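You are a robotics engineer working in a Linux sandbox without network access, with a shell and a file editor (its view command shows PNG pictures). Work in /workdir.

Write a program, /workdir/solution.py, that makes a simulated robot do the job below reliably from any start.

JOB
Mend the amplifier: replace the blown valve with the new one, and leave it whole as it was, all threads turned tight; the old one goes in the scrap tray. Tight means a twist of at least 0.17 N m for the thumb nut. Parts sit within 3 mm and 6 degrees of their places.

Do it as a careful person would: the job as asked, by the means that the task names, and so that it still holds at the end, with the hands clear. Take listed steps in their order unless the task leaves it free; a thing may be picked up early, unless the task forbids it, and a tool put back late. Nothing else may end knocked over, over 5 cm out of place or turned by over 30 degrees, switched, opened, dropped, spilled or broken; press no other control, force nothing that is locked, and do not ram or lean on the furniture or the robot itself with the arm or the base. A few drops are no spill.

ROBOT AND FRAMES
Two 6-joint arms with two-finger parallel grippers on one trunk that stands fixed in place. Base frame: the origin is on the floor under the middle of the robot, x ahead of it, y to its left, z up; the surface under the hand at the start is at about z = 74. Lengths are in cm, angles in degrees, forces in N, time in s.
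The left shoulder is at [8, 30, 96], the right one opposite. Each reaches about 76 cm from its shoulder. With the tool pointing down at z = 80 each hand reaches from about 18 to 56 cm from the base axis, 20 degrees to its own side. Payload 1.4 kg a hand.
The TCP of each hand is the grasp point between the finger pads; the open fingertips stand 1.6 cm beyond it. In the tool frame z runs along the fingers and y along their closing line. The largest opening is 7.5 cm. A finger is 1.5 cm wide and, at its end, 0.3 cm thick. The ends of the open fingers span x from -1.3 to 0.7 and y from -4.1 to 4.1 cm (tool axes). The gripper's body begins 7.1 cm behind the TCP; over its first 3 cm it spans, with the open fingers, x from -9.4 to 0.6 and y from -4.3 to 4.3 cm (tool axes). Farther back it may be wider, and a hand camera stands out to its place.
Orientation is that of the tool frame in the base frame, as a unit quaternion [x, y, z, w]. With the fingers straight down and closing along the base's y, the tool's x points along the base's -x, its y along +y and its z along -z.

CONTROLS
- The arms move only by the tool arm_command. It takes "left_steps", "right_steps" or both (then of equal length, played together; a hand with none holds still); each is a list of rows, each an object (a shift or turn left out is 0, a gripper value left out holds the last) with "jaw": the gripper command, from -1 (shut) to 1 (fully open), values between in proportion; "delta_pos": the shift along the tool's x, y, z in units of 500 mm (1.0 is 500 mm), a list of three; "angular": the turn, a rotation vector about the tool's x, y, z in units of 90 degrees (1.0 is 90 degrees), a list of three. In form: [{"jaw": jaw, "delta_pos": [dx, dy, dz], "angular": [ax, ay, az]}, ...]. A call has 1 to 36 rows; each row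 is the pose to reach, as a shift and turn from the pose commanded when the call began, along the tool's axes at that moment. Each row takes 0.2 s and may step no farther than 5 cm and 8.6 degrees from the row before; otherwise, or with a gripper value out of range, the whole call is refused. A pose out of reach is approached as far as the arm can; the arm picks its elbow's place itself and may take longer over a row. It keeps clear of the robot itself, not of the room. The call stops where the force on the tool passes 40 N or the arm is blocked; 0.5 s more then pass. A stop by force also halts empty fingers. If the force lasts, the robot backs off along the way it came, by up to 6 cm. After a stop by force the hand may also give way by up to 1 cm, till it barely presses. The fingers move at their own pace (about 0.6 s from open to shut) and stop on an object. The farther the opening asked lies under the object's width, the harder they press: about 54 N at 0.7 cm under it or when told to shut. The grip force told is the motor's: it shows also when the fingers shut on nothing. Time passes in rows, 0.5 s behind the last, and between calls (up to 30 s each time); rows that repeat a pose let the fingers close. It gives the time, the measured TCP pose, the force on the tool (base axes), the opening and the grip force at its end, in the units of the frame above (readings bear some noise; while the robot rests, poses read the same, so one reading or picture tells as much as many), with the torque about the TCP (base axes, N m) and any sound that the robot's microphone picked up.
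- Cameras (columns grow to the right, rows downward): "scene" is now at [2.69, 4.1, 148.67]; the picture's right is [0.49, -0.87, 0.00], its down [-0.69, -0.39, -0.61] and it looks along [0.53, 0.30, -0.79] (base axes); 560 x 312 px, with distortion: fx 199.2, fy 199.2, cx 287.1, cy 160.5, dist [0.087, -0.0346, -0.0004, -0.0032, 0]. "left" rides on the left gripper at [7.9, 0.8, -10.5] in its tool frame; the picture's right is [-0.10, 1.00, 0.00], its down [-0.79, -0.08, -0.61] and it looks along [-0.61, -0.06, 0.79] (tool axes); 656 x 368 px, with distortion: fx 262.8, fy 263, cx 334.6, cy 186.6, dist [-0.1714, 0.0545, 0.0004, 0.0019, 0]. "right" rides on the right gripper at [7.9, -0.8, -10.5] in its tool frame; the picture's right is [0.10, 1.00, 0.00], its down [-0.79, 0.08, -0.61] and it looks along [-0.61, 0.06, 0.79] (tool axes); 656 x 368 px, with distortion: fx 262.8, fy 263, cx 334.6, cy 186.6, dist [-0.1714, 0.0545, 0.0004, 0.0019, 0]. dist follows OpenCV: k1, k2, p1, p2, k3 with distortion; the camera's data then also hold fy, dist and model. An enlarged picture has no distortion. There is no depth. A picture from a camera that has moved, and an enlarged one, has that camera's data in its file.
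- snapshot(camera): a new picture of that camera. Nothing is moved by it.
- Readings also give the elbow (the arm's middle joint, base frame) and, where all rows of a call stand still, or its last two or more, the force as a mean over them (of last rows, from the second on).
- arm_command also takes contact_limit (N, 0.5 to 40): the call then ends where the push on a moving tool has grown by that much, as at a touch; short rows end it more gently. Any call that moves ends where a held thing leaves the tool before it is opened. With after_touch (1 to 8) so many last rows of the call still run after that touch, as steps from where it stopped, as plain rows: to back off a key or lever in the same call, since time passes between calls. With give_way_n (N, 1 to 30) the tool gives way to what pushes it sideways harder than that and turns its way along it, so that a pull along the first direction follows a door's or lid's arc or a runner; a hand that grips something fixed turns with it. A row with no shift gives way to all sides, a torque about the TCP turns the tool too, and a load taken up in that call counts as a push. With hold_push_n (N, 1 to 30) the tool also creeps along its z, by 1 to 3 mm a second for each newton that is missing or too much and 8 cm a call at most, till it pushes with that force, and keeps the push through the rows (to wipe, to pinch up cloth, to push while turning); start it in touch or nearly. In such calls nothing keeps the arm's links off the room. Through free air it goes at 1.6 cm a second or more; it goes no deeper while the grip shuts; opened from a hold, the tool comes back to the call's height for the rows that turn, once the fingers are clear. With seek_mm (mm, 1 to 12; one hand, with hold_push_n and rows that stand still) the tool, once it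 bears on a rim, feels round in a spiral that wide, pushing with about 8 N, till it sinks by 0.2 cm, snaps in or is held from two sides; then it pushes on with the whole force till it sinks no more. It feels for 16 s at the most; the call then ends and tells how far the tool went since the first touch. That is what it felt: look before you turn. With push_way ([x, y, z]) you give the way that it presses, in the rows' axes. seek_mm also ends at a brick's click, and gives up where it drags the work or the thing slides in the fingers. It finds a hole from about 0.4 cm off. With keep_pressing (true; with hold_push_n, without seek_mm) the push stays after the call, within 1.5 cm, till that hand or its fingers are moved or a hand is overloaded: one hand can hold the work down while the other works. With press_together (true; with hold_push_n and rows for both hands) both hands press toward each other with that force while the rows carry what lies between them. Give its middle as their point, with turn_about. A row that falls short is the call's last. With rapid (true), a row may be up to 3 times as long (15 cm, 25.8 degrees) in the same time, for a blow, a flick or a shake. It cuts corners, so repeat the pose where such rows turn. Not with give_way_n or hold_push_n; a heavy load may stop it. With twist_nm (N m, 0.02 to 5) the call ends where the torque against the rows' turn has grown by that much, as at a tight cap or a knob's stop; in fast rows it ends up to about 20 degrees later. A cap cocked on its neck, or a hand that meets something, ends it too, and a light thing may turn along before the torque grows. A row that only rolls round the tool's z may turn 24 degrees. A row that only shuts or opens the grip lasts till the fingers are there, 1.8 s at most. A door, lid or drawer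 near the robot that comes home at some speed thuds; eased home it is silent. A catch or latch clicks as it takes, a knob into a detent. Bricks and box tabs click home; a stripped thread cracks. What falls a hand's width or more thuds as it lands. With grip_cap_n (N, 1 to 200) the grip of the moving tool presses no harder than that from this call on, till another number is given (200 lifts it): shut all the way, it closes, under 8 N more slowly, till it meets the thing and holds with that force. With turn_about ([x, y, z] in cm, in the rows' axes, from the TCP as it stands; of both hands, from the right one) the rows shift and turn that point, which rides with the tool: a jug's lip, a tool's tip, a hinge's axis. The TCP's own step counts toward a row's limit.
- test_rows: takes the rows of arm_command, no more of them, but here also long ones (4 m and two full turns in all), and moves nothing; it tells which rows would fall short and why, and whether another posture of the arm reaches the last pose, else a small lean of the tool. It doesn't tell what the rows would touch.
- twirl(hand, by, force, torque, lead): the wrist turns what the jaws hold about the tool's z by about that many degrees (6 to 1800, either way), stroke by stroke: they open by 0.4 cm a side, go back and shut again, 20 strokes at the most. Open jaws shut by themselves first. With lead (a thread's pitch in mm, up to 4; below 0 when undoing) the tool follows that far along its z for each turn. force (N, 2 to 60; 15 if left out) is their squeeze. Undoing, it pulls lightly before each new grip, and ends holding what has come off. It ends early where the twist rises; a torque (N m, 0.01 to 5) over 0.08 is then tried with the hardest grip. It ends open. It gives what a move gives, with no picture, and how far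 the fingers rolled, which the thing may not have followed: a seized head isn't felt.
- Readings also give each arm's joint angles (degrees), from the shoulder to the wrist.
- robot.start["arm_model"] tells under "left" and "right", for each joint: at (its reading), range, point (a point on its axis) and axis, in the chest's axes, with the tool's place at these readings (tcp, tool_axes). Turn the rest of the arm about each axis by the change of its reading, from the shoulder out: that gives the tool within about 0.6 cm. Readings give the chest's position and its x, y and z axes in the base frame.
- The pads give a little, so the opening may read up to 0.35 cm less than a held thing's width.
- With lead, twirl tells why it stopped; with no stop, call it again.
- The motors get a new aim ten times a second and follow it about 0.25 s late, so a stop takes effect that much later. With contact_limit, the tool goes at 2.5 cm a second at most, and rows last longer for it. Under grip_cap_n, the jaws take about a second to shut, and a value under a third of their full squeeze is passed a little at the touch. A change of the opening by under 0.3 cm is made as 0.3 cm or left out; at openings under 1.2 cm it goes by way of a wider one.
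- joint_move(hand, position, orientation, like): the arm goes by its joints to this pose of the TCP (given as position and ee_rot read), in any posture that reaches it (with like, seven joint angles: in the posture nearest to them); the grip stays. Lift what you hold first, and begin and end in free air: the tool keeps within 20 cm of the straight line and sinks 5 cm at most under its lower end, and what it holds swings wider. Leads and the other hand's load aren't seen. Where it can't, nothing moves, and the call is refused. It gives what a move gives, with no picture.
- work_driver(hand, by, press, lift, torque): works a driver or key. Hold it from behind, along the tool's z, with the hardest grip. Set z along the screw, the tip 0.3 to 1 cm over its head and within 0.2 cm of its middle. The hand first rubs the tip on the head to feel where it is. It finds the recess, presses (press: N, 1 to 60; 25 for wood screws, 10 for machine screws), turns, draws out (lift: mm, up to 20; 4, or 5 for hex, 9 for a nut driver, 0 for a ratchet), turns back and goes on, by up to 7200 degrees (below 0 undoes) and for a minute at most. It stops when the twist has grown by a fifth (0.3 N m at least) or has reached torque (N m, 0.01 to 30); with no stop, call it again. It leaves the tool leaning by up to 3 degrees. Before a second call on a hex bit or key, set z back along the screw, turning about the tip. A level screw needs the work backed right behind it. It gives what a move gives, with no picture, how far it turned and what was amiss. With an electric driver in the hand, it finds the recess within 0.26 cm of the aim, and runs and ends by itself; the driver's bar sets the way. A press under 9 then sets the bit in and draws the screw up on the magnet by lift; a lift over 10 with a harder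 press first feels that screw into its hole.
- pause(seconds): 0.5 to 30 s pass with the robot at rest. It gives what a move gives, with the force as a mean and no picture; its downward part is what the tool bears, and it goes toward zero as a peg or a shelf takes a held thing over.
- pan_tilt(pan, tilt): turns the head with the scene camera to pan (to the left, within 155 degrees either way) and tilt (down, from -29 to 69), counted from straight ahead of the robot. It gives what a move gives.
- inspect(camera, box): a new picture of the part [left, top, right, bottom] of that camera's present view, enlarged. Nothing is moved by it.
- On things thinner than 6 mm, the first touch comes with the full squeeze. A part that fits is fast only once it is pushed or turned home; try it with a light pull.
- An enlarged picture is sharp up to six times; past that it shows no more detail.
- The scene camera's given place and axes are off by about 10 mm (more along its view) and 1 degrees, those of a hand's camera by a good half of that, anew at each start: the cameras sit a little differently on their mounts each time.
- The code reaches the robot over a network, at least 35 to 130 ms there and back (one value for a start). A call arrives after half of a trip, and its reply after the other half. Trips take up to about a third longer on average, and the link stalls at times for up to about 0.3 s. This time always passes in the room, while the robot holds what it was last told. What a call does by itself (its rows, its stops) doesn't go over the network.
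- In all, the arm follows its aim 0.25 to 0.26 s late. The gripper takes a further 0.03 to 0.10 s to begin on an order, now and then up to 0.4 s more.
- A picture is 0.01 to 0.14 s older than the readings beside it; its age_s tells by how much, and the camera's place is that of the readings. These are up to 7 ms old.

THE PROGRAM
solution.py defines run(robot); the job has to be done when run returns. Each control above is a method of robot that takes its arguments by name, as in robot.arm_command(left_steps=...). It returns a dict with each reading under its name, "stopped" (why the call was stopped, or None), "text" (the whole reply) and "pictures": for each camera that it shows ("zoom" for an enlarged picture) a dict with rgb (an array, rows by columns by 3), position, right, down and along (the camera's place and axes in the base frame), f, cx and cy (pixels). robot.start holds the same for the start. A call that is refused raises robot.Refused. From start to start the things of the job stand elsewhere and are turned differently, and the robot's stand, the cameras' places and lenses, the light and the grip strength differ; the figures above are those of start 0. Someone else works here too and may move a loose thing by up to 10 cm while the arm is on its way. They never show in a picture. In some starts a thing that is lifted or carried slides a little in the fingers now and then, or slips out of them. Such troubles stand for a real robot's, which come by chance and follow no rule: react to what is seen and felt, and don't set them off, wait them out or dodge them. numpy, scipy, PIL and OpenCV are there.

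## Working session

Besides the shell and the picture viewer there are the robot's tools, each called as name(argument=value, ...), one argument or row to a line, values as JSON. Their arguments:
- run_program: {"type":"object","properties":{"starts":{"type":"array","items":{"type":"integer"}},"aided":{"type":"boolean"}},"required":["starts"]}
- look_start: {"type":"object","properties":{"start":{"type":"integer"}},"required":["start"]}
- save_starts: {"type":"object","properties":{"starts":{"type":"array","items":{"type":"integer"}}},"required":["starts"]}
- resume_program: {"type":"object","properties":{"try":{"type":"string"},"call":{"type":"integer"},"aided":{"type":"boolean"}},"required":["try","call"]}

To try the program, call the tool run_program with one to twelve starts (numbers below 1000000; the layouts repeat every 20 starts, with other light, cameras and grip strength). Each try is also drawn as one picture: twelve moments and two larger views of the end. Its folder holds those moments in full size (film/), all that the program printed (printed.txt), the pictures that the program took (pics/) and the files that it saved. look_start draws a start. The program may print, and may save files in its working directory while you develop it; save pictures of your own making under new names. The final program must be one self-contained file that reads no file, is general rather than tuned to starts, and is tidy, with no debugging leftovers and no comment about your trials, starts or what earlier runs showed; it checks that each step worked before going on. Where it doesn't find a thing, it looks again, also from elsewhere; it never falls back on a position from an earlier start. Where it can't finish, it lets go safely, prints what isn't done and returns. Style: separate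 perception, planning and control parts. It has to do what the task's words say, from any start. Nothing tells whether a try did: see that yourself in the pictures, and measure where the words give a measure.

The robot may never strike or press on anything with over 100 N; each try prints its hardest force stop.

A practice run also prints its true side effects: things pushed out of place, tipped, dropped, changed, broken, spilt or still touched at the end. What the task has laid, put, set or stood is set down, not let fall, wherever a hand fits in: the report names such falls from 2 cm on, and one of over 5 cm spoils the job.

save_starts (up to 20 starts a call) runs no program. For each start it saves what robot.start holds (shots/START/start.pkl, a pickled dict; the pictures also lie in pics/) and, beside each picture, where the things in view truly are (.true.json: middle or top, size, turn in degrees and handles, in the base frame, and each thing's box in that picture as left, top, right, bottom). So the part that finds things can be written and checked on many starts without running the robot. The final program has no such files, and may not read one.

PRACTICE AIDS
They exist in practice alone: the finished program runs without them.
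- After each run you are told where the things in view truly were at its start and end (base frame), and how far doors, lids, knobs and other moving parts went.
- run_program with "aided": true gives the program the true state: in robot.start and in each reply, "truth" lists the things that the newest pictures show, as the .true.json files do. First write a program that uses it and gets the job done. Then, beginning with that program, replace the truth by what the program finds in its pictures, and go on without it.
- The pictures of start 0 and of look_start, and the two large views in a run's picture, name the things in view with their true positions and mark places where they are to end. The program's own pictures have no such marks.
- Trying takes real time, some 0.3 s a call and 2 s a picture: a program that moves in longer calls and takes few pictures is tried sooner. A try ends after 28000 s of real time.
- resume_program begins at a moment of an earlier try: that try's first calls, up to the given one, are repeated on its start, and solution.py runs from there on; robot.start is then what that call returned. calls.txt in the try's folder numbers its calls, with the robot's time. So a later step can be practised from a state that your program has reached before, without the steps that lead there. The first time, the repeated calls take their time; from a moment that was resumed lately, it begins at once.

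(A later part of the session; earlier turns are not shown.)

```bash
cd /workdir/dev; cat p8_skills.py | sed -n 1,430p
```

```text
# =============================================================================
# Control: moving about and looking
# =============================================================================

def required(plan, purpose):
    if plan is None:
        raise Trouble(f"found no way to {purpose}")
    return plan


class Lookout:
    """Moves the arms through free air and keeps the world up to date from pictures."""

    def __init__(self, rig):
        self.rig, self.arms, self.calibration = rig, rig.arms, rig.calibration
        self.world = World(rig.calibration, rig.arms)
        self.planner = Planner(self.world)

    def travel(self, arm, goal, opening=None, room=2.4):
        path = self.planner.route(arm, goal, max(arm.opening, opening or 0), room)
        arm.droop = np.zeros(6)
        arm.follow(required(path, f"move the {arm.hand} hand there"), step=2.4 if self.world.load(arm) else 4.8,
                   opening=opening)

    def rest(self, arm, room=3.5):
        if gap(arm.pose, self.planner.rest_pose(arm.hand))[0] > 4:
            self.travel(arm, self.planner.rest_pose(arm.hand), room=room)

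    def rest_arms(self):
        for arm in self.arms.values():
            self.rest(arm)

    def engage(self, hand):
        """A hand's arm, with the other arm out of its way."""
        self.rest(self.arms[other_hand(hand)])
        return self.arms[hand]

    def picture_of(self, camera, thing, pose=None, margin=8):
        corners = corners_of(self.world.shape(thing))
        return self.rig.picture(camera, apply(thing.pose if pose is None else pose, corners), margin)

    def measure_mount(self, arm):
        """Find where a hand's camera sits from how it sees the fingers at different openings."""
        fit, good = None, 0
        for opening in (7.5, 3.0, 5.0, 4.0):
            if abs(arm.opening - opening) > 0.3:
                arm.play([arm.aim] * 2, opening)
            view = self.rig.picture(arm.hand, apply(arm.pose, [(1, -6, -4), (1, 6, -4), (0, 0, 3)]))
            latest = self.world.fit_fingers(view, fit)
            if latest.support > 0.6:
                fit, good = latest, good + 1
            if good == 2:
                break
        if fit:
            self.calibration.mount[arm.hand] = inverse(fit.pose) @ CAMERA_MOUNT[arm.hand]

    def calibrate(self, arm):
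        """Learn an arm's errors by looking at the amplifier from several sides."""
        target, good = apply(self.world.chassis.pose, (0, 2, 11)), 0
        for tool in self.planner.viewpoints(arm.hand, target, (24, 30, 37, 45), 6, 6):
            self.travel(arm, tool, Arm.OPEN, room=5.5)
            view = self.picture_of(arm.hand, self.world.chassis)
            if self.world.observe_amplifier(view):
                good += 1
            elif self.world.relearn_arm(view):
                good = 1
            if good == 3:
                return
        if not good:
            raise Trouble(f"the {arm.hand} hand's camera does not find the amplifier")

    def sight_amplifier(self, camera):
        return self.world.observe_amplifier(self.picture_of(camera, self.world.chassis))

    def need_amplifier(self, arm):
        """Look at the amplifier from a hand, and from the head if that fails."""
        view = self.picture_of(arm.hand, self.world.chassis)
        if not self.world.observe_amplifier(view):
            if not self.sight_amplifier("scene"):
                raise Trouble("the amplifier is not where it was")
            self.world.relearn_arm(view)

    def sight(self, thing, *cameras):
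        """Correct the place of a thing on the table, or look for it if someone has moved it."""
        likely = None
        for camera in cameras:
            fit = self.world.fit_resting(self.picture_of(camera, thing, margin=25), thing, thing.pose, 0.6, 4)
            if fit.amount > 25 and fit.support > thing.sure:
                thing.put(fit.pose)
                return
            if fit.amount > 25 and fit.support > 0.52 and np.linalg.norm(thing.middle(fit.pose) - thing.middle()) < 1.2:
                likely = fit
        thing.lose()
        self.find_in(self.rig.picture(cameras[0]), thing)
        if likely and not thing.known:
            thing.put(likely.pose)
        if not thing.known:
            raise Trouble(f"the {thing.name} is not where it was")

    def seems_moved(self, camera, thing):
        """Whether a picture speaks against the place of a thing on the table."""
        fit = self.world.fit_resting(self.picture_of(camera, thing, margin=25), thing, thing.pose, 0.6, 4)
        return fit.amount > 25 and (fit.support < 0.45 or np.linalg.norm(thing.middle(fit.pose) - thing.middle()) > 0.6)

    def sight_load(self, arm, thing):
        """Correct where a thing sits in the hand."""
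        view = self.picture_of(arm.hand, thing, margin=25)
        fit = self.world.fit_gripped(view, thing, 0.25, 2.5)
        if fit.support < 0.75:
            wide = self.world.fit_gripped(view, thing, 0.8, 12)
            fit = wide if wide.support > fit.support + 0.1 else fit
        if fit.support > 0.5:
            thing.put(fit.pose, arm)

    def nearest_free_arms(self, target):
        arms = [arm for arm in self.arms.values() if self.world.load(arm) is None]
        return sorted(arms, key=lambda arm: np.linalg.norm(target - arm_base(arm.hand)))

    def hand_views(self, target, distances, room, count):
        """Bring a camera to some places from which it sees a point. Yields its hand at each."""
        places = ((arm, tool) for arm in self.nearest_free_arms(target)
                  for tool in self.planner.viewpoints(arm.hand, target, distances, room, min(count, 2)))
        for arm, tool in itertools.islice(places, count):
            self.travel(self.engage(arm.hand), tool, Arm.OPEN, room=room - 0.8)
            yield arm.hand

    def outlooks(self):
        """Views of the table: from the head, then from the hands, around the amplifier first."""
        yield self.rig.overview(0.0)
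        self.rest_arms()
        for pan in (25.0, -25.0):
            yield self.rig.overview(pan)
        if self.world.chassis.known:
            around = apply(self.world.chassis.pose, [(0, 14, 0), (-15, 4, 0), (15, 4, 0)])
            for target in [*around, *np.column_stack(combinations((40, 65), (0, 25, -25), TABLE))]:
                for hand in self.hand_views(target, (32, 38, 45), 5, 1):
                    yield self.rig.picture(hand)

    def find_near(self, camera, thing, guess):
        """Find out whether, and how, a thing lies near a pose."""
        view, amplifier = self.picture_of(camera, thing, guess, margin=14), thing is self.world.chassis
        fit = self.world.recognise(view, thing, guess, 2.5)
        thing.known = False
        if fit and amplifier:
            self.calibration.place_amplifier(fit.pose)
            thing.known = self.world.observe_amplifier(view)
        elif fit:
            thing.found_at(fit.pose)
            doubtful = len(thing.slopes) > 1 or fit.support < thing.sure + 0.1
            if doubtful and np.linalg.norm(thing.middle() - view.pose[:3, 3]) > 36:
                self.look_closely(thing)

    def look_closely(self, thing):
        """Check with a hand's camera on a thing that was made out from afar."""
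        for hand in self.hand_views(thing.middle(), (20, 25, 31), 3.2, 3):
            self.find_near(hand, thing, thing.pose)
            if thing.known:
                return
        thing.lose()
        self.rest_arms()

    def find_on_seat(self, camera, part):
        """Find out whether a part that was last near its seat sits there, or has stuck over it."""
        world = self.world
        if part.seat is None or part.offset is None or not world.chassis.known:
            return
        seat = world.chassis.pose @ part.seat
        if np.linalg.norm((part.pose - seat)[:2, 3]) > 4:
            return
        fit = world.fit_seated(self.picture_of(camera, part, seat, 20), part)
        if fit.support < 0.7 or fit.amount < 20:
            part.lose()
        elif not world.near_seat(part, fit.pose, 1.0 if part in world.nuts else 0.6):
            part.put(fit.pose)
        elif not world.fitted(part):
            part.put(seat, world.chassis)

    def find_in(self, view, thing):
        """Look at the likeliest places in a view for a lost thing."""
        self.find_on_seat(view.camera, thing)
        for guess in [] if thing.known else self.world.guesses(view, thing):
            self.find_near(view.camera, thing, guess)
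            if thing.known:
                return

    def survey(self, needed, optional=()):
        """Find the things that are lost, and map the table."""
        for number, view in enumerate(self.outlooks()):
            if number == 0 and self.world.chassis.known:
                self.world.chassis.known = self.sight_amplifier("scene")
            for thing in [*needed, *optional] if number == 0 else needed:
                if not thing.known:
                    self.find_in(self.rig.place_view(view), thing)
            if all(thing.known for thing in needed):
                self.rest_arms()
                self.world.map_table(self.rig.overview(0.0))
                return
        raise Trouble("cannot find the " + " and the ".join(thing.name for thing in needed if not thing.known))

    def locate(self, thing):
        """See to it that a loose thing is known, and lies level with what bears it."""
        if thing.carrier is None:
            if not thing.known:
                self.survey([self.world.chassis, thing])
            thing.put(raised(thing.pose, thing.floor(thing.pose) - thing.bottom(thing.pose)))


# =============================================================================
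# Control: handling the parts
# =============================================================================

class Fitting:
    """A gripped part on its way down to its seat. `aside` and heights count from that seat."""

    def __init__(self, lookout, arm, part, pose):
        self.lookout, self.arm, self.part = lookout, arm, part
        self.chassis, self.handling = lookout.world.chassis, part.handling
        self.seat = inverse(self.chassis.pose) @ pose
        self.aside, self.guided = np.zeros(2), False

    def tool(self, height, offset=(0, 0), spin=0.0):
        return (self.chassis.pose @ shift(*(self.aside + offset), height) @ self.seat @ turn_z(spin)
                @ inverse(self.part.offset))

    def place(self):
        x, y, height = (inverse(self.chassis.pose) @ self.part.pose)[:3, 3] - self.seat[:3, 3]
        return np.array([x, y]), height

    def go(self, height, step):
        """Aim for a height. Returns whether the part gets down to it."""
        self.arm.move(self.tool(height), step=step, rest=1)
        return self.place()[1] < height + 0.6

    def line_up(self, height):
        """Come to a height from above, so that the joints trail as they will farther down."""
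        for _ in range(3):
            self.go(height + (0.5 if self.guided else 1.3), 0.7)
            if self.guided:
                return
            if self.go(height, 0.45):
                self.arm.trim(self.tool(height), 0.6)
            if np.linalg.norm(self.place()[0] - self.aside) < self.handling.capture:
                return

    def wiggle(self, height, size, phase=0):
        """Slide and turn the part to and fro across its place while it bears down lightly."""
        angles, spin = np.radians(144 * np.arange(10) + 50 * phase), (5 if self.guided else 3) * size
        tools = [self.tool(height, size * np.array([np.cos(angle), np.sin(angle)]), spin * ((n + phase) % 3 - 1))
                 for n, angle in enumerate(angles)] + [self.tool(height)]
        self.arm.follow([tool for tool in tools for _ in range(2)])

    def lower(self, goal, enough):
        """Go down in short steps toward a height, till the part is below `enough`."""
        search, misses, height = HoleSearch(self.aside, self.handling.capture), 0, self.place()[1]
        while True:
            start, height = self.place()[0], max(height - 1.4, goal)
            free = self.go(height, 0.35 if misses or height < 1.5 else 0.7)
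            at, reached = self.place()
            if not self.guided and (free and goal > 0.5 or reached > self.handling.lift - 1.5):
                self.arm.trim(self.tool(height), 0.6)
                free = True
            if not free and enough < reached < self.handling.slides and misses % 2 == 0:
                self.guided = reached < self.handling.catches[0] - 0.5
                size = min(1.0, 0.5 + 0.12 * misses) if self.guided else min(0.7, 0.35 + 0.1 * misses)
                self.wiggle(reached - (0.45 if self.guided else 0.7), size, misses // 2)
                at, settled = self.place()
                self.guided = settled < self.handling.catches[0] - 0.35
                if settled < reached - 0.35:
                    self.aside, height = at, settled
                    continue
            if reached < enough and height < goal + 0.6:
                break
            if not free:
                misses += 1
                if misses > (4 if self.handling.slides and not self.guided else 18):
                    raise Trouble(f"the {self.part.name} does not go on")
                search.missed(start, at)
                if misses % 5 == 0:
                    self.lookout.sight_load(self.arm, self.part)
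                self.aside, height = search.best(), self.place()[1] + 0.4
                self.line_up(height)
        if np.linalg.norm(at) > 0.85:
            raise Trouble(f"the {self.part.name} has slid off its place")
        if misses:
            self.aside, self.guided = at, True


class Hands(Lookout):
    """Grasps, carries, sets down and mates parts."""

    def aim_from_above(self, arm, thing, grasp, planned):
        """Look at a thing from over it. Returns the tool's pose for a grasp, unless that is far from the plan."""
        tool = thing.pose @ grasp
        for _ in range(2):
            before, hover = tool, arm.pose
            if self.world.fitted(thing):
                self.need_amplifier(arm)
            else:
                self.sight(thing, arm.hand)
            tool = thing.pose @ grasp
            if ((np.array(gap(planned, tool)) > (1.6, 7)).any() or gap(hover, arm.pose)[0] > 2
                    or self.calibration.margin(arm.hand, tool) < 1.5):
                return None
            if gap(before, tool)[0] < 0.5:
                break
            arm.move(backed_off(tool, HOVER - 1), step=1)
        return tool

    def reach_round(self, arm, thing, planned, opening):
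        """Put open fingers round a thing at a tool pose. Returns False if that has to be planned anew."""
        grasp = inverse(thing.pose) @ planned
        self.travel(self.engage(arm.hand), backed_off(planned, HOVER), opening)
        for trusted in (self.world.fitted(thing), True):
            tool = self.aim_from_above(arm, thing, grasp, planned)
            if tool is None:
                return False
            arm.move(backed_off(tool, 2.5), step=1.2)
            arm.settle(backed_off(tool, 2.5), PINCH, 0.2, 1.5, tries=2)
            if trusted or not self.seems_moved(arm.hand, thing):
                break
            arm.move(backed_off(tool, HOVER), step=1.2)
        arm.move(tool, step=0.8)
        if gap(arm.pose, tool)[0] > 0.9:
            raise Trouble(f"something keeps the fingers from the {thing.name}")
        arm.settle(tool, PINCH, 0.1, 1.0, tries=3)
        return True

    def pinch(self, arm, thing, tool, opening, askew=0.0):
        """Reach round a thing and grip it. It may be wider than usual between the fingers by twice `askew`."""
        try:
            if not self.reach_round(arm, thing, tool, opening):
                return False
            arm.close(thing.handling.force)
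            if not arm.grips(thing.handling.width + askew, 0.5 + askew):
                raise Trouble(f"the fingers missed the {thing.name}")
        except Trouble:
            self.world.snags.append(tool)
            raise
        return True

    def grasp(self, thing, hold, pose):
        """Take hold of a thing, at a pose that differs from its own by a spin at most."""
        arm, tool = self.arms[hold.hand], pose @ thing.handling.grasps[hold.grasp]
        thing.put(pose, thing.carrier)
        if not self.pinch(arm, thing, tool, self.planner.opening(arm.hand, thing, tool)):
            return False
        thing.grasp = hold.grasp
        return True

    def roll_nearer(self, valve, rake):
        """Lay shut fingers on a valve and draw them back. It rolls along half as far as they go."""
        arm, planned = self.engage(rake.hand), rake.tool
        self.travel(arm, raised(planned, HOVER), 0)
        self.sight(valve, arm.hand)
        rake = self.planner.rake(valve)
        if rake is None or (np.array(gap(planned, rake.tool)) > (3.5, 25)).any():
            return
        arm.move(raised(rake.tool, 1.5), step=0.8)
        arm.settle(raised(rake.tool, 1.5), FINGERTIP, 0.3, 3, tries=2)
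        arm.droop += arm.give(rake.tool, apply(rake.tool, FINGERTIP), 2.0)
        arm.move(rake.tool, step=0.4, rest=2)
        start = apply(arm.pose, FINGERTIP)
        beyond = min((start - valve.middle()) @ rake.out, 3.0)
        arm.move(shift(-2 * max(beyond - 0.3, 0) * rake.out) @ rake.tool, step=0.25, rest=2)
        valve.put(shift((apply(arm.pose, FINGERTIP) - start) @ rake.out / 2 * rake.out) @ valve.pose)
        arm.droop = np.zeros(6)
        arm.move(raised(arm.pose, HOVER), step=0.6)
        self.sight(valve, arm.hand)

    def rescue(self, thing):
        """Take a thing just as it lies, or as it sits in the hand, and leave it handier."""
        plan = self.planner.rescue(thing)
        if thing.handling is VALVE_HANDLING and thing.carrier is None and (plan is None or plan[0].cost > 68):
            rake = self.planner.rake(thing)
            if rake:
                self.roll_nearer(thing, rake)
                return
        rescue, pose = required(plan, f"get at the {thing.name}")
        arm, height = self.arms[rescue.hand], clearing(self.world, thing)
        if thing.carrier is None:
            if not self.pinch(arm, thing, rescue.tool, rescue.opening, askew=0.3):
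                return
            thing.put(arm.pose @ inverse(rescue.grasp), arm)
            thing.grasp, thing.bias, arm.droop = None, np.eye(4), np.zeros(6)
            self.raise_clear(arm, thing, arm.pose, height)
        self.travel(arm, raised(pose @ inverse(thing.offset), HOVER))
        self.sight_load(arm, thing)
        self.set_down(arm, thing, raised(pose, TABLE + 0.3 - thing.bottom(pose)))
        if len(thing.slopes) > 1:
            self.look_closely(thing)
        if not thing.known:
            raise Trouble(f"the {thing.name} has rolled away")

    def learn_bias(self, arm, part):
        """A gripped part on its seat is at a known place, which shows how its fit errs."""
        part.bias = np.eye(4)
        if self.sight_amplifier(arm.hand):
            fit = self.world.fit_gripped(self.picture_of(arm.hand, part, margin=25), part, 0.25, 2.5)
            if fit.support > 0.6 and np.linalg.norm(part.middle(fit.pose) - part.middle()) < 0.6:
                part.bias = inverse(arm.pose) @ fit.pose @ inverse(part.pose) @ arm.pose

    def take_over(self, arm, thing, pose=None):
        """Note that a thing now rides with a hand, whose pads have centred and squared it."""
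        grasp = shift(-PINCH) @ inverse(thing.handling.grasps[thing.grasp])
        slip = shift(-PINCH) @ inverse(arm.pose) @ (thing.pose if pose is None else pose) @ inverse(grasp)
        x, _, z, _, swing, _ = to_twist(slip)
        thing.put(arm.pose @ shift(PINCH) @ from_twist([x, 0, z, 0, swing, 0]) @ grasp, arm)

    def raise_clear(self, arm, thing, tool, height):
        """Raise a gripped thing in stages to a height over a tool pose. If it sticks, leave it."""
        for rise in (*np.arange(2.5, height - 1, 3), height):
            arm.move(raised(tool, max(rise, arm.pose[2, 3] - tool[2, 3])), step=1.2 if rise > 3 else 0.6)
            if arm.pose[2, 3] < tool[2, 3] + rise - 3:
                arm.move(tool, step=0.6)
                self.release(arm, thing)
                thing.lose()
                raise Trouble(f"the {thing.name} sticks")
        arm.settle(raised(tool, height), PINCH, 0.8, 5, tries=1)

    def lift(self, arm, thing):
        """Take a gripped thing straight up off the table or the amplifier."""
        tool, height = arm.pose, clearing(self.world, thing)
        arm.droop = np.zeros(6)
        if thing.handling.snaps and self.world.near_seat(thing, thing.pose, 2):
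            for rise in (1.2, 2.0, 2.8, 3.6):
                arm.move(raised(tool, rise), step=0.4, rest=1)
                if arm.pose[2, 3] > tool[2, 3] + 0.4 + 0.3 * rise:
                    break
```

```bash
cd /workdir/dev; cat p8_skills.py | sed -n 431,880p
```

```text
            else:
                arm.relax()
                raise Trouble(f"the {thing.name} does not come out")
        self.take_over(arm, thing, arm.pose @ inverse(tool) @ thing.pose)
        self.raise_clear(arm, thing, tool, height)
        if not arm.grips(thing.handling.width):
            raise Trouble(f"the {thing.name} did not come along")

    def hand_over(self, valve, giving, taking):
        giver, taker = self.arms[giving.hand], self.arms[taking.hand]
        grasp, back = VALVE_HANDLING.grasps[taking.grasp], shift(0, 0, -HandOvers.BACK)
        self.sight_load(giver, valve)
        pose, spin = required(self.planner.hand_over(valve, giving, taking), f"pass the {valve.name} across")
        self.travel(giver, pose @ inverse(valve.offset))
        self.travel(taker, valve.pose @ spin @ grasp @ back, VALVE_HANDLING.opening + 0.4)
        view = self.picture_of(taker.hand, valve, margin=30)
        doubt = self.calibration.camera_doubt(view) + spread(shift(valve.middle()), 0.35, 2)
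        fit = fit_body([view], valve.pose, valve.solids, doubt, self.world.surroundings(view, valve), spacing=5)
        pose = (fit.pose if fit.support > 0.6 else valve.pose) @ spin
        taker.move(pose @ grasp @ shift(0, 0, -3), step=1.2)
        taker.settle(pose @ grasp @ shift(0, 0, -3), PINCH, 0.15, 1.5, tries=2)
        taker.move(pose @ grasp, step=0.8)
        taker.settle(pose @ grasp, PINCH, 0.12, 1.5, tries=2)
        taker.close(VALVE_HANDLING.force)
        if not taker.grips(VALVE_HANDLING.width):
            raise Trouble(f"the {taker.hand} hand missed the {valve.name}")
        valve.grasp, valve.bias = taking.grasp, np.eye(4)
        self.take_over(taker, valve, pose)
        giver.open(VALVE_HANDLING.opening)
        giver.move(giver.pose @ back, step=1.2)
        if not taker.grips(VALVE_HANDLING.width):
            raise Trouble(f"the {valve.name} slipped")

    def bring(self, thing, place, liked=None):
        """Get a thing into a hand that can put it at a place. Returns that arm and the pose."""
        for _ in range(16):
            self.locate(thing)
            usual = thing.carrier not in self.arms.values() or thing.grasp is not None
            plan = self.planner.transfer(thing, place(), liked=liked) if usual else None
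            if plan is None and not self.world.fitted(thing):
                self.rescue(thing)
                continue
            arm = self.arms[required(plan, f"move the {thing.name}").holds[0].hand]
            if thing.carrier is arm and len(plan.holds) == 1:
                return self.engage(arm.hand), plan.end
            if thing.carrier is arm:
                self.hand_over(thing, *plan.holds[:2])
            elif self.grasp(thing, plan.holds[0], plan.start):
                if self.world.fitted(thing):
                    self.learn_bias(arm, thing)
                self.lift(arm, thing)
        raise Trouble(f"cannot get the {thing.name} in hand")

    def release(self, arm, thing, carrier=None):
        """Let go of a thing where it stands and raise the hand clear of it."""
        arm.relax()
        thing.put(thing.pose, carrier)
        arm.open(thing.handling.opening)
        arm.move(backed_off(arm.pose, HOVER), step=1.2)

    def set_down(self, arm, thing, pose):
        """Lower a thing from just above its place till it is borne, and let go."""
        tool = pose @ inverse(thing.offset)
        arm.move(raised(tool, 1.2), step=1.2)
        lag = arm.pose[2, 3] - tool[2, 3] - 1.2
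        if lag > 0.9:
            raise Trouble(f"something lies where the {thing.name} was to go")
        for depth in (0.55, 1.1, 1.7, 2.3):
            arm.move(raised(tool, -depth - lag), step=0.4, rest=1)
            if arm.pose[2, 3] - tool[2, 3] + depth > 0.35:
                self.release(arm, thing)
                thing.come_to_rest()
                return
        raise Trouble(f"nothing bears the {thing.name}")

    def mate(self, arm, part, pose, bottom=0.0):
        """Feel a part down onto its seat, or to `bottom` above it. The hand keeps its grip."""
        handling, fitting = part.handling, Fitting(self, arm, part, pose)
        self.travel(arm, fitting.tool(handling.lift))
        self.need_amplifier(arm)
        self.sight_load(arm, part)
        arm.move(fitting.tool(handling.lift), step=1)
        for catch, following in zip((None, *handling.catches), (*handling.catches, None)):
            if following is None:
                fitting.lower(bottom - 0.6, (bottom + catch) / 2)
                break
            fitting.lower(following + 0.4, following + 1.0)
            if not fitting.guided and (catch is None or catch - following > 5):
                self.sight_amplifier(arm.hand)
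                fitting.line_up(following + 0.4)
        if handling.slides:
            fitting.wiggle(bottom - 0.6, 0.3)
        arm.relax()
        part.put(self.world.chassis.pose @ shift(0, 0, bottom) @ fitting.seat, self.world.chassis)

    def press_home(self, arm, part):
        """Push a gripped part down till it snaps in, or at least withstands a light pull."""
        tool, foot, self.rig.sounds = arm.pose, part.pose[:3, 3], ""
        arm.close(40)
        for force in (12, 21, 27, 32, 36):
            arm.push(tool, foot, force)
            if "snap" in self.rig.sounds:
                break
        arm.push(tool, foot, 0)
        if "snap" not in self.rig.sounds:
            tool = arm.pose
            arm.push(tool, foot, -5)
            risen = arm.pose[2, 3] - tool[2, 3]
            arm.push(tool, foot, 3)
            if risen > 0.3:
                raise Trouble(f"the {part.name} did not snap in")

    def check_seated(self, arm, part):
        """See that a part sits on its seat."""
        self.need_amplifier(arm)
        fit = self.world.fit_seated(self.picture_of(arm.hand, part, margin=20), part)
        if fit.support < 0.5 or not self.world.near_seat(part, fit.pose, 0.6):
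            part.lose()
            raise Trouble(f"the {part.name} does not sit right")


# =============================================================================
# Control: turning a thumb nut
# =============================================================================

class Wrench:
    """A hand at a thumb nut. Spins count counter-clockwise, in the nut's seat frame."""

    PITCH, FREE = 0.1, 0.6
    FIRM, TIGHT = 200, 0.3

    def __init__(self, arm, chassis, nut, grasp, low, high):
        self.arm, self.chassis, self.nut = arm, chassis, nut
        self.handling = nut.handling
        self.grasp, self.low, self.high = self.handling.grasps[grasp], low, high
        self.middle = self.spin = (low + high) / 2
        self.height = 0.0

    def nut_pose(self, spin=None):
        return self.chassis.pose @ self.nut.seat @ shift(0, 0, self.height) @ turn_z(self.spin if spin is None else spin)

    def tool(self):
        return self.nut_pose() @ self.grasp

    def advance(self, spin, threaded):
        self.height = np.clip(self.height + threaded * self.PITCH * (spin - self.spin) / 360, 0, self.FREE)
        self.spin = spin

    def sweep(self, end, threaded, pull=0.0, step=24):
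        """Motor poses for a turn to a spin, following the thread or not."""
        aims, count = [], max(1, int(np.ceil(abs(end - self.spin) / step)))
        for spin in np.linspace(self.spin, end, count + 1)[1:]:
            self.advance(spin, threaded)
            aims.append(self.arm.aim_for(raised(self.tool(), pull)))
        return aims

    def wind_back(self, spin):
        """Open the fingers and turn them to a spin."""
        self.arm.open(self.handling.opening - 0.1)
        self.arm.droop /= 2
        self.arm.play(self.sweep(spin, False), rapid=True)
        self.arm.settle(self.tool(), PINCH, 0.15, 3.0, tries=1)
        self.arm.settle(self.tool(), PINCH, 0.4, 5.0, tries=3)

    def stroke(self, end, force, pull=0.0, step=24, **options):
        """Grip the nut and turn it toward a spin. Returns the number of turns, and whether it got there."""
        arm, start = self.arm, self.spin
        aims = [arm.aim] * 2 + self.sweep(end, True, pull, step)
        free = arm.play(aims, 0, rapid=True, grip_cap_n=force, **options)
        if not free:
            x_axis = (inverse(self.nut_pose((start + end) / 2)) @ arm.pose @ inverse(self.grasp))[:3, 0]
            self.advance((start + end) / 2 + bearing(x_axis), True)
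        self.nut.put(self.nut_pose(), self.chassis)
        if not arm.grips(self.handling.width):
            raise Trouble("the fingers lost the thumb nut")
        return abs(self.spin - start) / 360, free

    def comes_off(self):
        """Pull lightly, and take the nut away if it follows."""
        self.arm.move(raised(self.tool(), 2.0), step=0.5, rest=1)
        if self.arm.pose[2, 3] < self.tool()[2, 3] + 0.9:
            self.arm.move(raised(self.tool(), 0.2), step=0.5)
            return False
        self.arm.play(self.sweep(self.middle, False, pull=2.2), rapid=True)
        self.arm.move(raised(self.tool(), HOVER), step=1.2)
        self.nut.put(self.arm.pose @ inverse(self.grasp), self.arm)
        return True

    def is_tight(self):
        """Whether a short, slow turn from a fresh and firm grip meets the twist of a tight nut."""
        self.wind_back(min(self.middle + 36, self.high))
        self.arm.play(self.sweep(self.spin - 6, False))
        self.arm.close(self.FIRM)
        return not self.stroke(max(self.spin - 60, self.low), self.FIRM, step=6, twist_nm=self.TIGHT)[1]


# =============================================================================
# The job
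# =============================================================================

@dataclass
class Step:
    """An action on a thing. The job goes on after a step that is not vital has failed."""

    label: str
    action: object
    thing: Thing = None
    vital: bool = True


class Repair(Hands):
    """The steps of the job. Each goes on from whatever state its thing is in."""

    def __init__(self, rig):
        super().__init__(rig)
        self.holds = {}

    def steps(self):
        world = self.world
        yield Step("finding the parts", self.prepare)
        for part in world.covers:
            yield Step(f"taking off the {part.name}", self.take_off, part)
            yield Step(f"picking up the {part.name}", self.stand_up, part, vital=part not in world.nuts)
        for nut in world.nuts:
            yield Step("picking up the thumb nut", self.stand_up, nut, vital=False)
        yield Step("scrapping the blown valve", self.scrap, world.old_valve)
        for part in (world.new_valve, world.shield, world.bar, world.cage):
            yield Step(f"fitting the {part.name}", self.fit_part, part)
        for nut in sorted(world.nuts[::-1], key=lambda one: not one.known):
            yield Step("tightening a thumb nut", self.fit_nut, nut)
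        yield Step("checking the amplifier", self.finish)

    def wake(self):
        """Raise the hands from wherever they start, and move them out of the head's view."""
        for arm in self.arms.values():
            rises = np.arange(0, 12.1, 2)
            arm.move(raised(arm.pose, rises[self.calibration.margin(arm.hand, raised(arm.pose, rises)) > 0].max(initial=0)))
            self.measure_mount(arm)
            self.rest(arm)

    def prepare(self, _):
        world = self.world
        self.wake()
        self.survey([world.chassis])
        for arm in self.arms.values():
            self.calibrate(self.engage(arm.hand))
        self.rest_arms()
        self.survey([world.chassis, world.tray, world.new_valve], [world.stand])
        self.planner.choose_cage_handling()
        self.planner.allot_spots()

    def wrench_for(self, nut, hold=None):
        hold, low, high = required(self.planner.strokes(nut, hold), "turn the thumb nut")
        wrench = Wrench(self.arms[hold.hand], self.world.chassis, nut, hold.grasp, low, high)
        if self.world.fitted(nut):
            wrench.height = nut.offset[2, 3] - nut.seat[2, 3]
            if not any(self.grasp(nut, hold, wrench.nut_pose()) for _ in range(2)):
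                raise Trouble("the amplifier has moved")
        return wrench

    def unscrew(self, nut):
        wrench = self.wrench_for(nut)
        arm, turns = wrench.arm, wrench.height / wrench.PITCH
        if turns == 0:
            self.learn_bias(arm, nut)
        for count in itertools.count():
            if count:
                wrench.wind_back(wrench.low)
            if count % 5 == 1:
                self.sight_amplifier(arm.hand)
            last = turns + (wrench.high - wrench.spin) / 360 > 5.7
            turns += wrench.stroke(wrench.high, wrench.FIRM if count < 2 else 30, pull=0.7 * last)[0]
            if last and wrench.comes_off():
                return
            if turns > 12:
                raise Trouble("the thumb nut does not come off")

    def take_off(self, part):
        if part.carrier is None:
            return
        if part in self.world.nuts and self.world.fitted(part):
            self.unscrew(part)
        if part not in self.planner.spots or self.planner.transfer(part, self.planner.spot(part)) is None:
            self.planner.allot_spots()
        arm, pose = self.bring(part, lambda: required(self.planner.spot(part), f"put the {part.name} aside"))
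        self.holds[part] = Hold(arm.hand, part.grasp)
        self.travel(arm, raised(pose @ inverse(part.offset), HOVER))
        self.sight_load(arm, part)
        self.set_down(arm, part, pose)
        self.sight(part, arm.hand)

    def stand_up(self, part):
        """See to it that a part that may have fallen stands upright on the table."""
        for _ in range(7):
            self.locate(part)
            if part.carrier is None and part.stands_on_table():
                return
            if self.world.fitted(part):
                self.take_off(part)
            else:
                self.rescue(part)
        raise Trouble(f"the {part.name} does not stand up")

    def scrap(self, valve):
        tray = self.world.tray
        self.locate(tray)
        for _ in range(3):
            arm, pose = self.bring(valve, self.planner.in_tray)
            in_tray, before = inverse(tray.pose) @ pose, tray.pose
            self.travel(arm, raised(pose @ inverse(valve.offset), HOVER))
            self.sight_load(arm, valve)
            self.sight(tray, arm.hand, "scene")
            if (np.array(gap(before, tray.pose)) < (1.5, 8)).all():
                break
        else:
            raise Trouble("the scrap tray does not stay in its place")
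        self.set_down(arm, valve, tray.pose @ in_tray)
        self.rest(arm)
        if not self.world.tray_is_filled(self.picture_of("scene", tray)):
            valve.lose()
            raise Trouble("the blown valve is not in the tray")
        self.world.things.remove(valve)

    def fit_part(self, part):
        handling, arm = part.handling, None
        if not self.world.fitted(part):
            place = self.planner.socket if part is self.world.new_valve else lambda: self.planner.seat(part)
            arm, pose = self.bring(part, place, self.holds.get(part))
            self.mate(arm, part, pose)
            if handling.snaps and angle_between(arm.pose[:3, 2], -UP) > 33:
                self.release(arm, part, self.world.chassis)
                arm = None
        if handling.snaps:
            while arm is None:
                hold, pose = required(self.planner.pressing(part), f"press the {part.name} home")
                arm = self.arms[hold.hand] if self.grasp(part, hold, pose) else None
            self.press_home(arm, part)
        if arm:
            self.release(arm, part, self.world.chassis)
            self.check_seated(arm, part)

    def screw_down(self, wrench):
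        """Turn a nut till it is tight. Returns False if it jams early or never gets there."""
        left = wrench.height / wrench.PITCH - wrench.stroke(wrench.low, 15, pull=-0.25, twist_nm=0.3)[0]
        for count in range(70):
            wrench.wind_back(wrench.high)
            if count % 5 == 0:
                self.sight_amplifier(wrench.arm.hand)
            turns, free = wrench.stroke(wrench.low, 30, pull=-0.25, twist_nm=0.15)
            left -= turns
            if not free and all(wrench.is_tight() for _ in range(3)):
                return left < 2
            if left < -5:
                break
        return False

    def fit_nut(self, nut):
        if self.world.fitted(nut):
            wrench = self.wrench_for(nut)
        else:
            arm, _ = self.bring(nut, lambda: self.planner.stud(nut), self.holds.get(nut))
            wrench = self.wrench_for(nut, Hold(arm.hand, nut.grasp))
            self.mate(arm, nut, wrench.nut_pose(), wrench.FREE)
            wrench.height = wrench.FREE
        tight = self.screw_down(wrench)
        self.release(wrench.arm, nut, self.world.chassis)
        if not tight:
            self.unscrew(nut)
            raise Trouble("the thumb nut did not run down its thread")
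        nut.offset = nut.seat

    def finish(self, _):
        self.rest_arms()
        self.rig.overview(0.0)
        if not self.sight_amplifier("scene"):
            raise Trouble("the amplifier does not look as it did")

    def back_off(self):
        """Note what has slipped, open the hands that carry nothing, and get them into free air."""
        self.rig.call("pause", seconds=1.0)
        for arm in self.arms.values():
            thing = self.world.load(arm)
            if thing and not arm.grips(thing.handling.width, 1.1):
                thing.lose()
            if self.world.load(arm) is None and arm.reading("gripper_force") > 4:
                with suppress(Trouble):
                    arm.relax()
                arm.open(min(Arm.OPEN, max(arm.opening + 1.3, 3.5)))
        for arm in sorted(self.arms.values(), key=lambda one: self.world.load(one) is not None):
            arm.move(self.planner.way_out(arm), step=1.0)
            if self.world.load(arm) is None:
                self.rest(arm)

    def recover(self, thing):
        """After a trouble, look at everything afresh."""
        self.back_off()
        world = self.world
        if thing and not thing.known:
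            self.rig.overview(0.0)
            self.find_on_seat("scene", thing)
        lost = [one for one in world.things if not one.known and one.carrier is None and one is not world.stand]
        self.survey([world.chassis], lost)
        if thing and world.fitted(thing):
            self.find_on_seat("scene", thing)
        self.planner.choose_cage_handling()
        self.planner.spots.clear()

    def give_up(self):
        """Put down what is in the hands, if there is a way, and move them clear."""
        for action in (self.back_off, self.put_down, self.back_off):
            try:
                action()
            except Trouble as trouble:
                print(f"While letting go: {trouble}.")

    def put_down(self):
        for arm in self.arms.values():
            thing = self.world.load(arm)
            if thing in self.world.covers:
                self.take_off(thing)
            elif thing:
                self.scrap(thing)

    def attempt(self, step):
        for count in range(6 if step.vital else 3):
            try:
                if count:
                    self.recover(step.thing)
                step.action(step.thing)
                return True
            except Trouble as trouble:
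                print(f"While {step.label}: {trouble}.")
        self.give_up()
        return False

    def run(self):
        """Returns the labels of the steps that are not done."""
        steps = self.steps()
        for step in steps:
            if not self.attempt(step) and step.vital:
                return [one.label for one in (step, *steps) if one.vital]
        return []


def run(robot):
    undone = Repair(Rig(robot)).run()
    print("Not done: " + "; ".join(undone) + "." if undone else "The amplifier is mended.")
```

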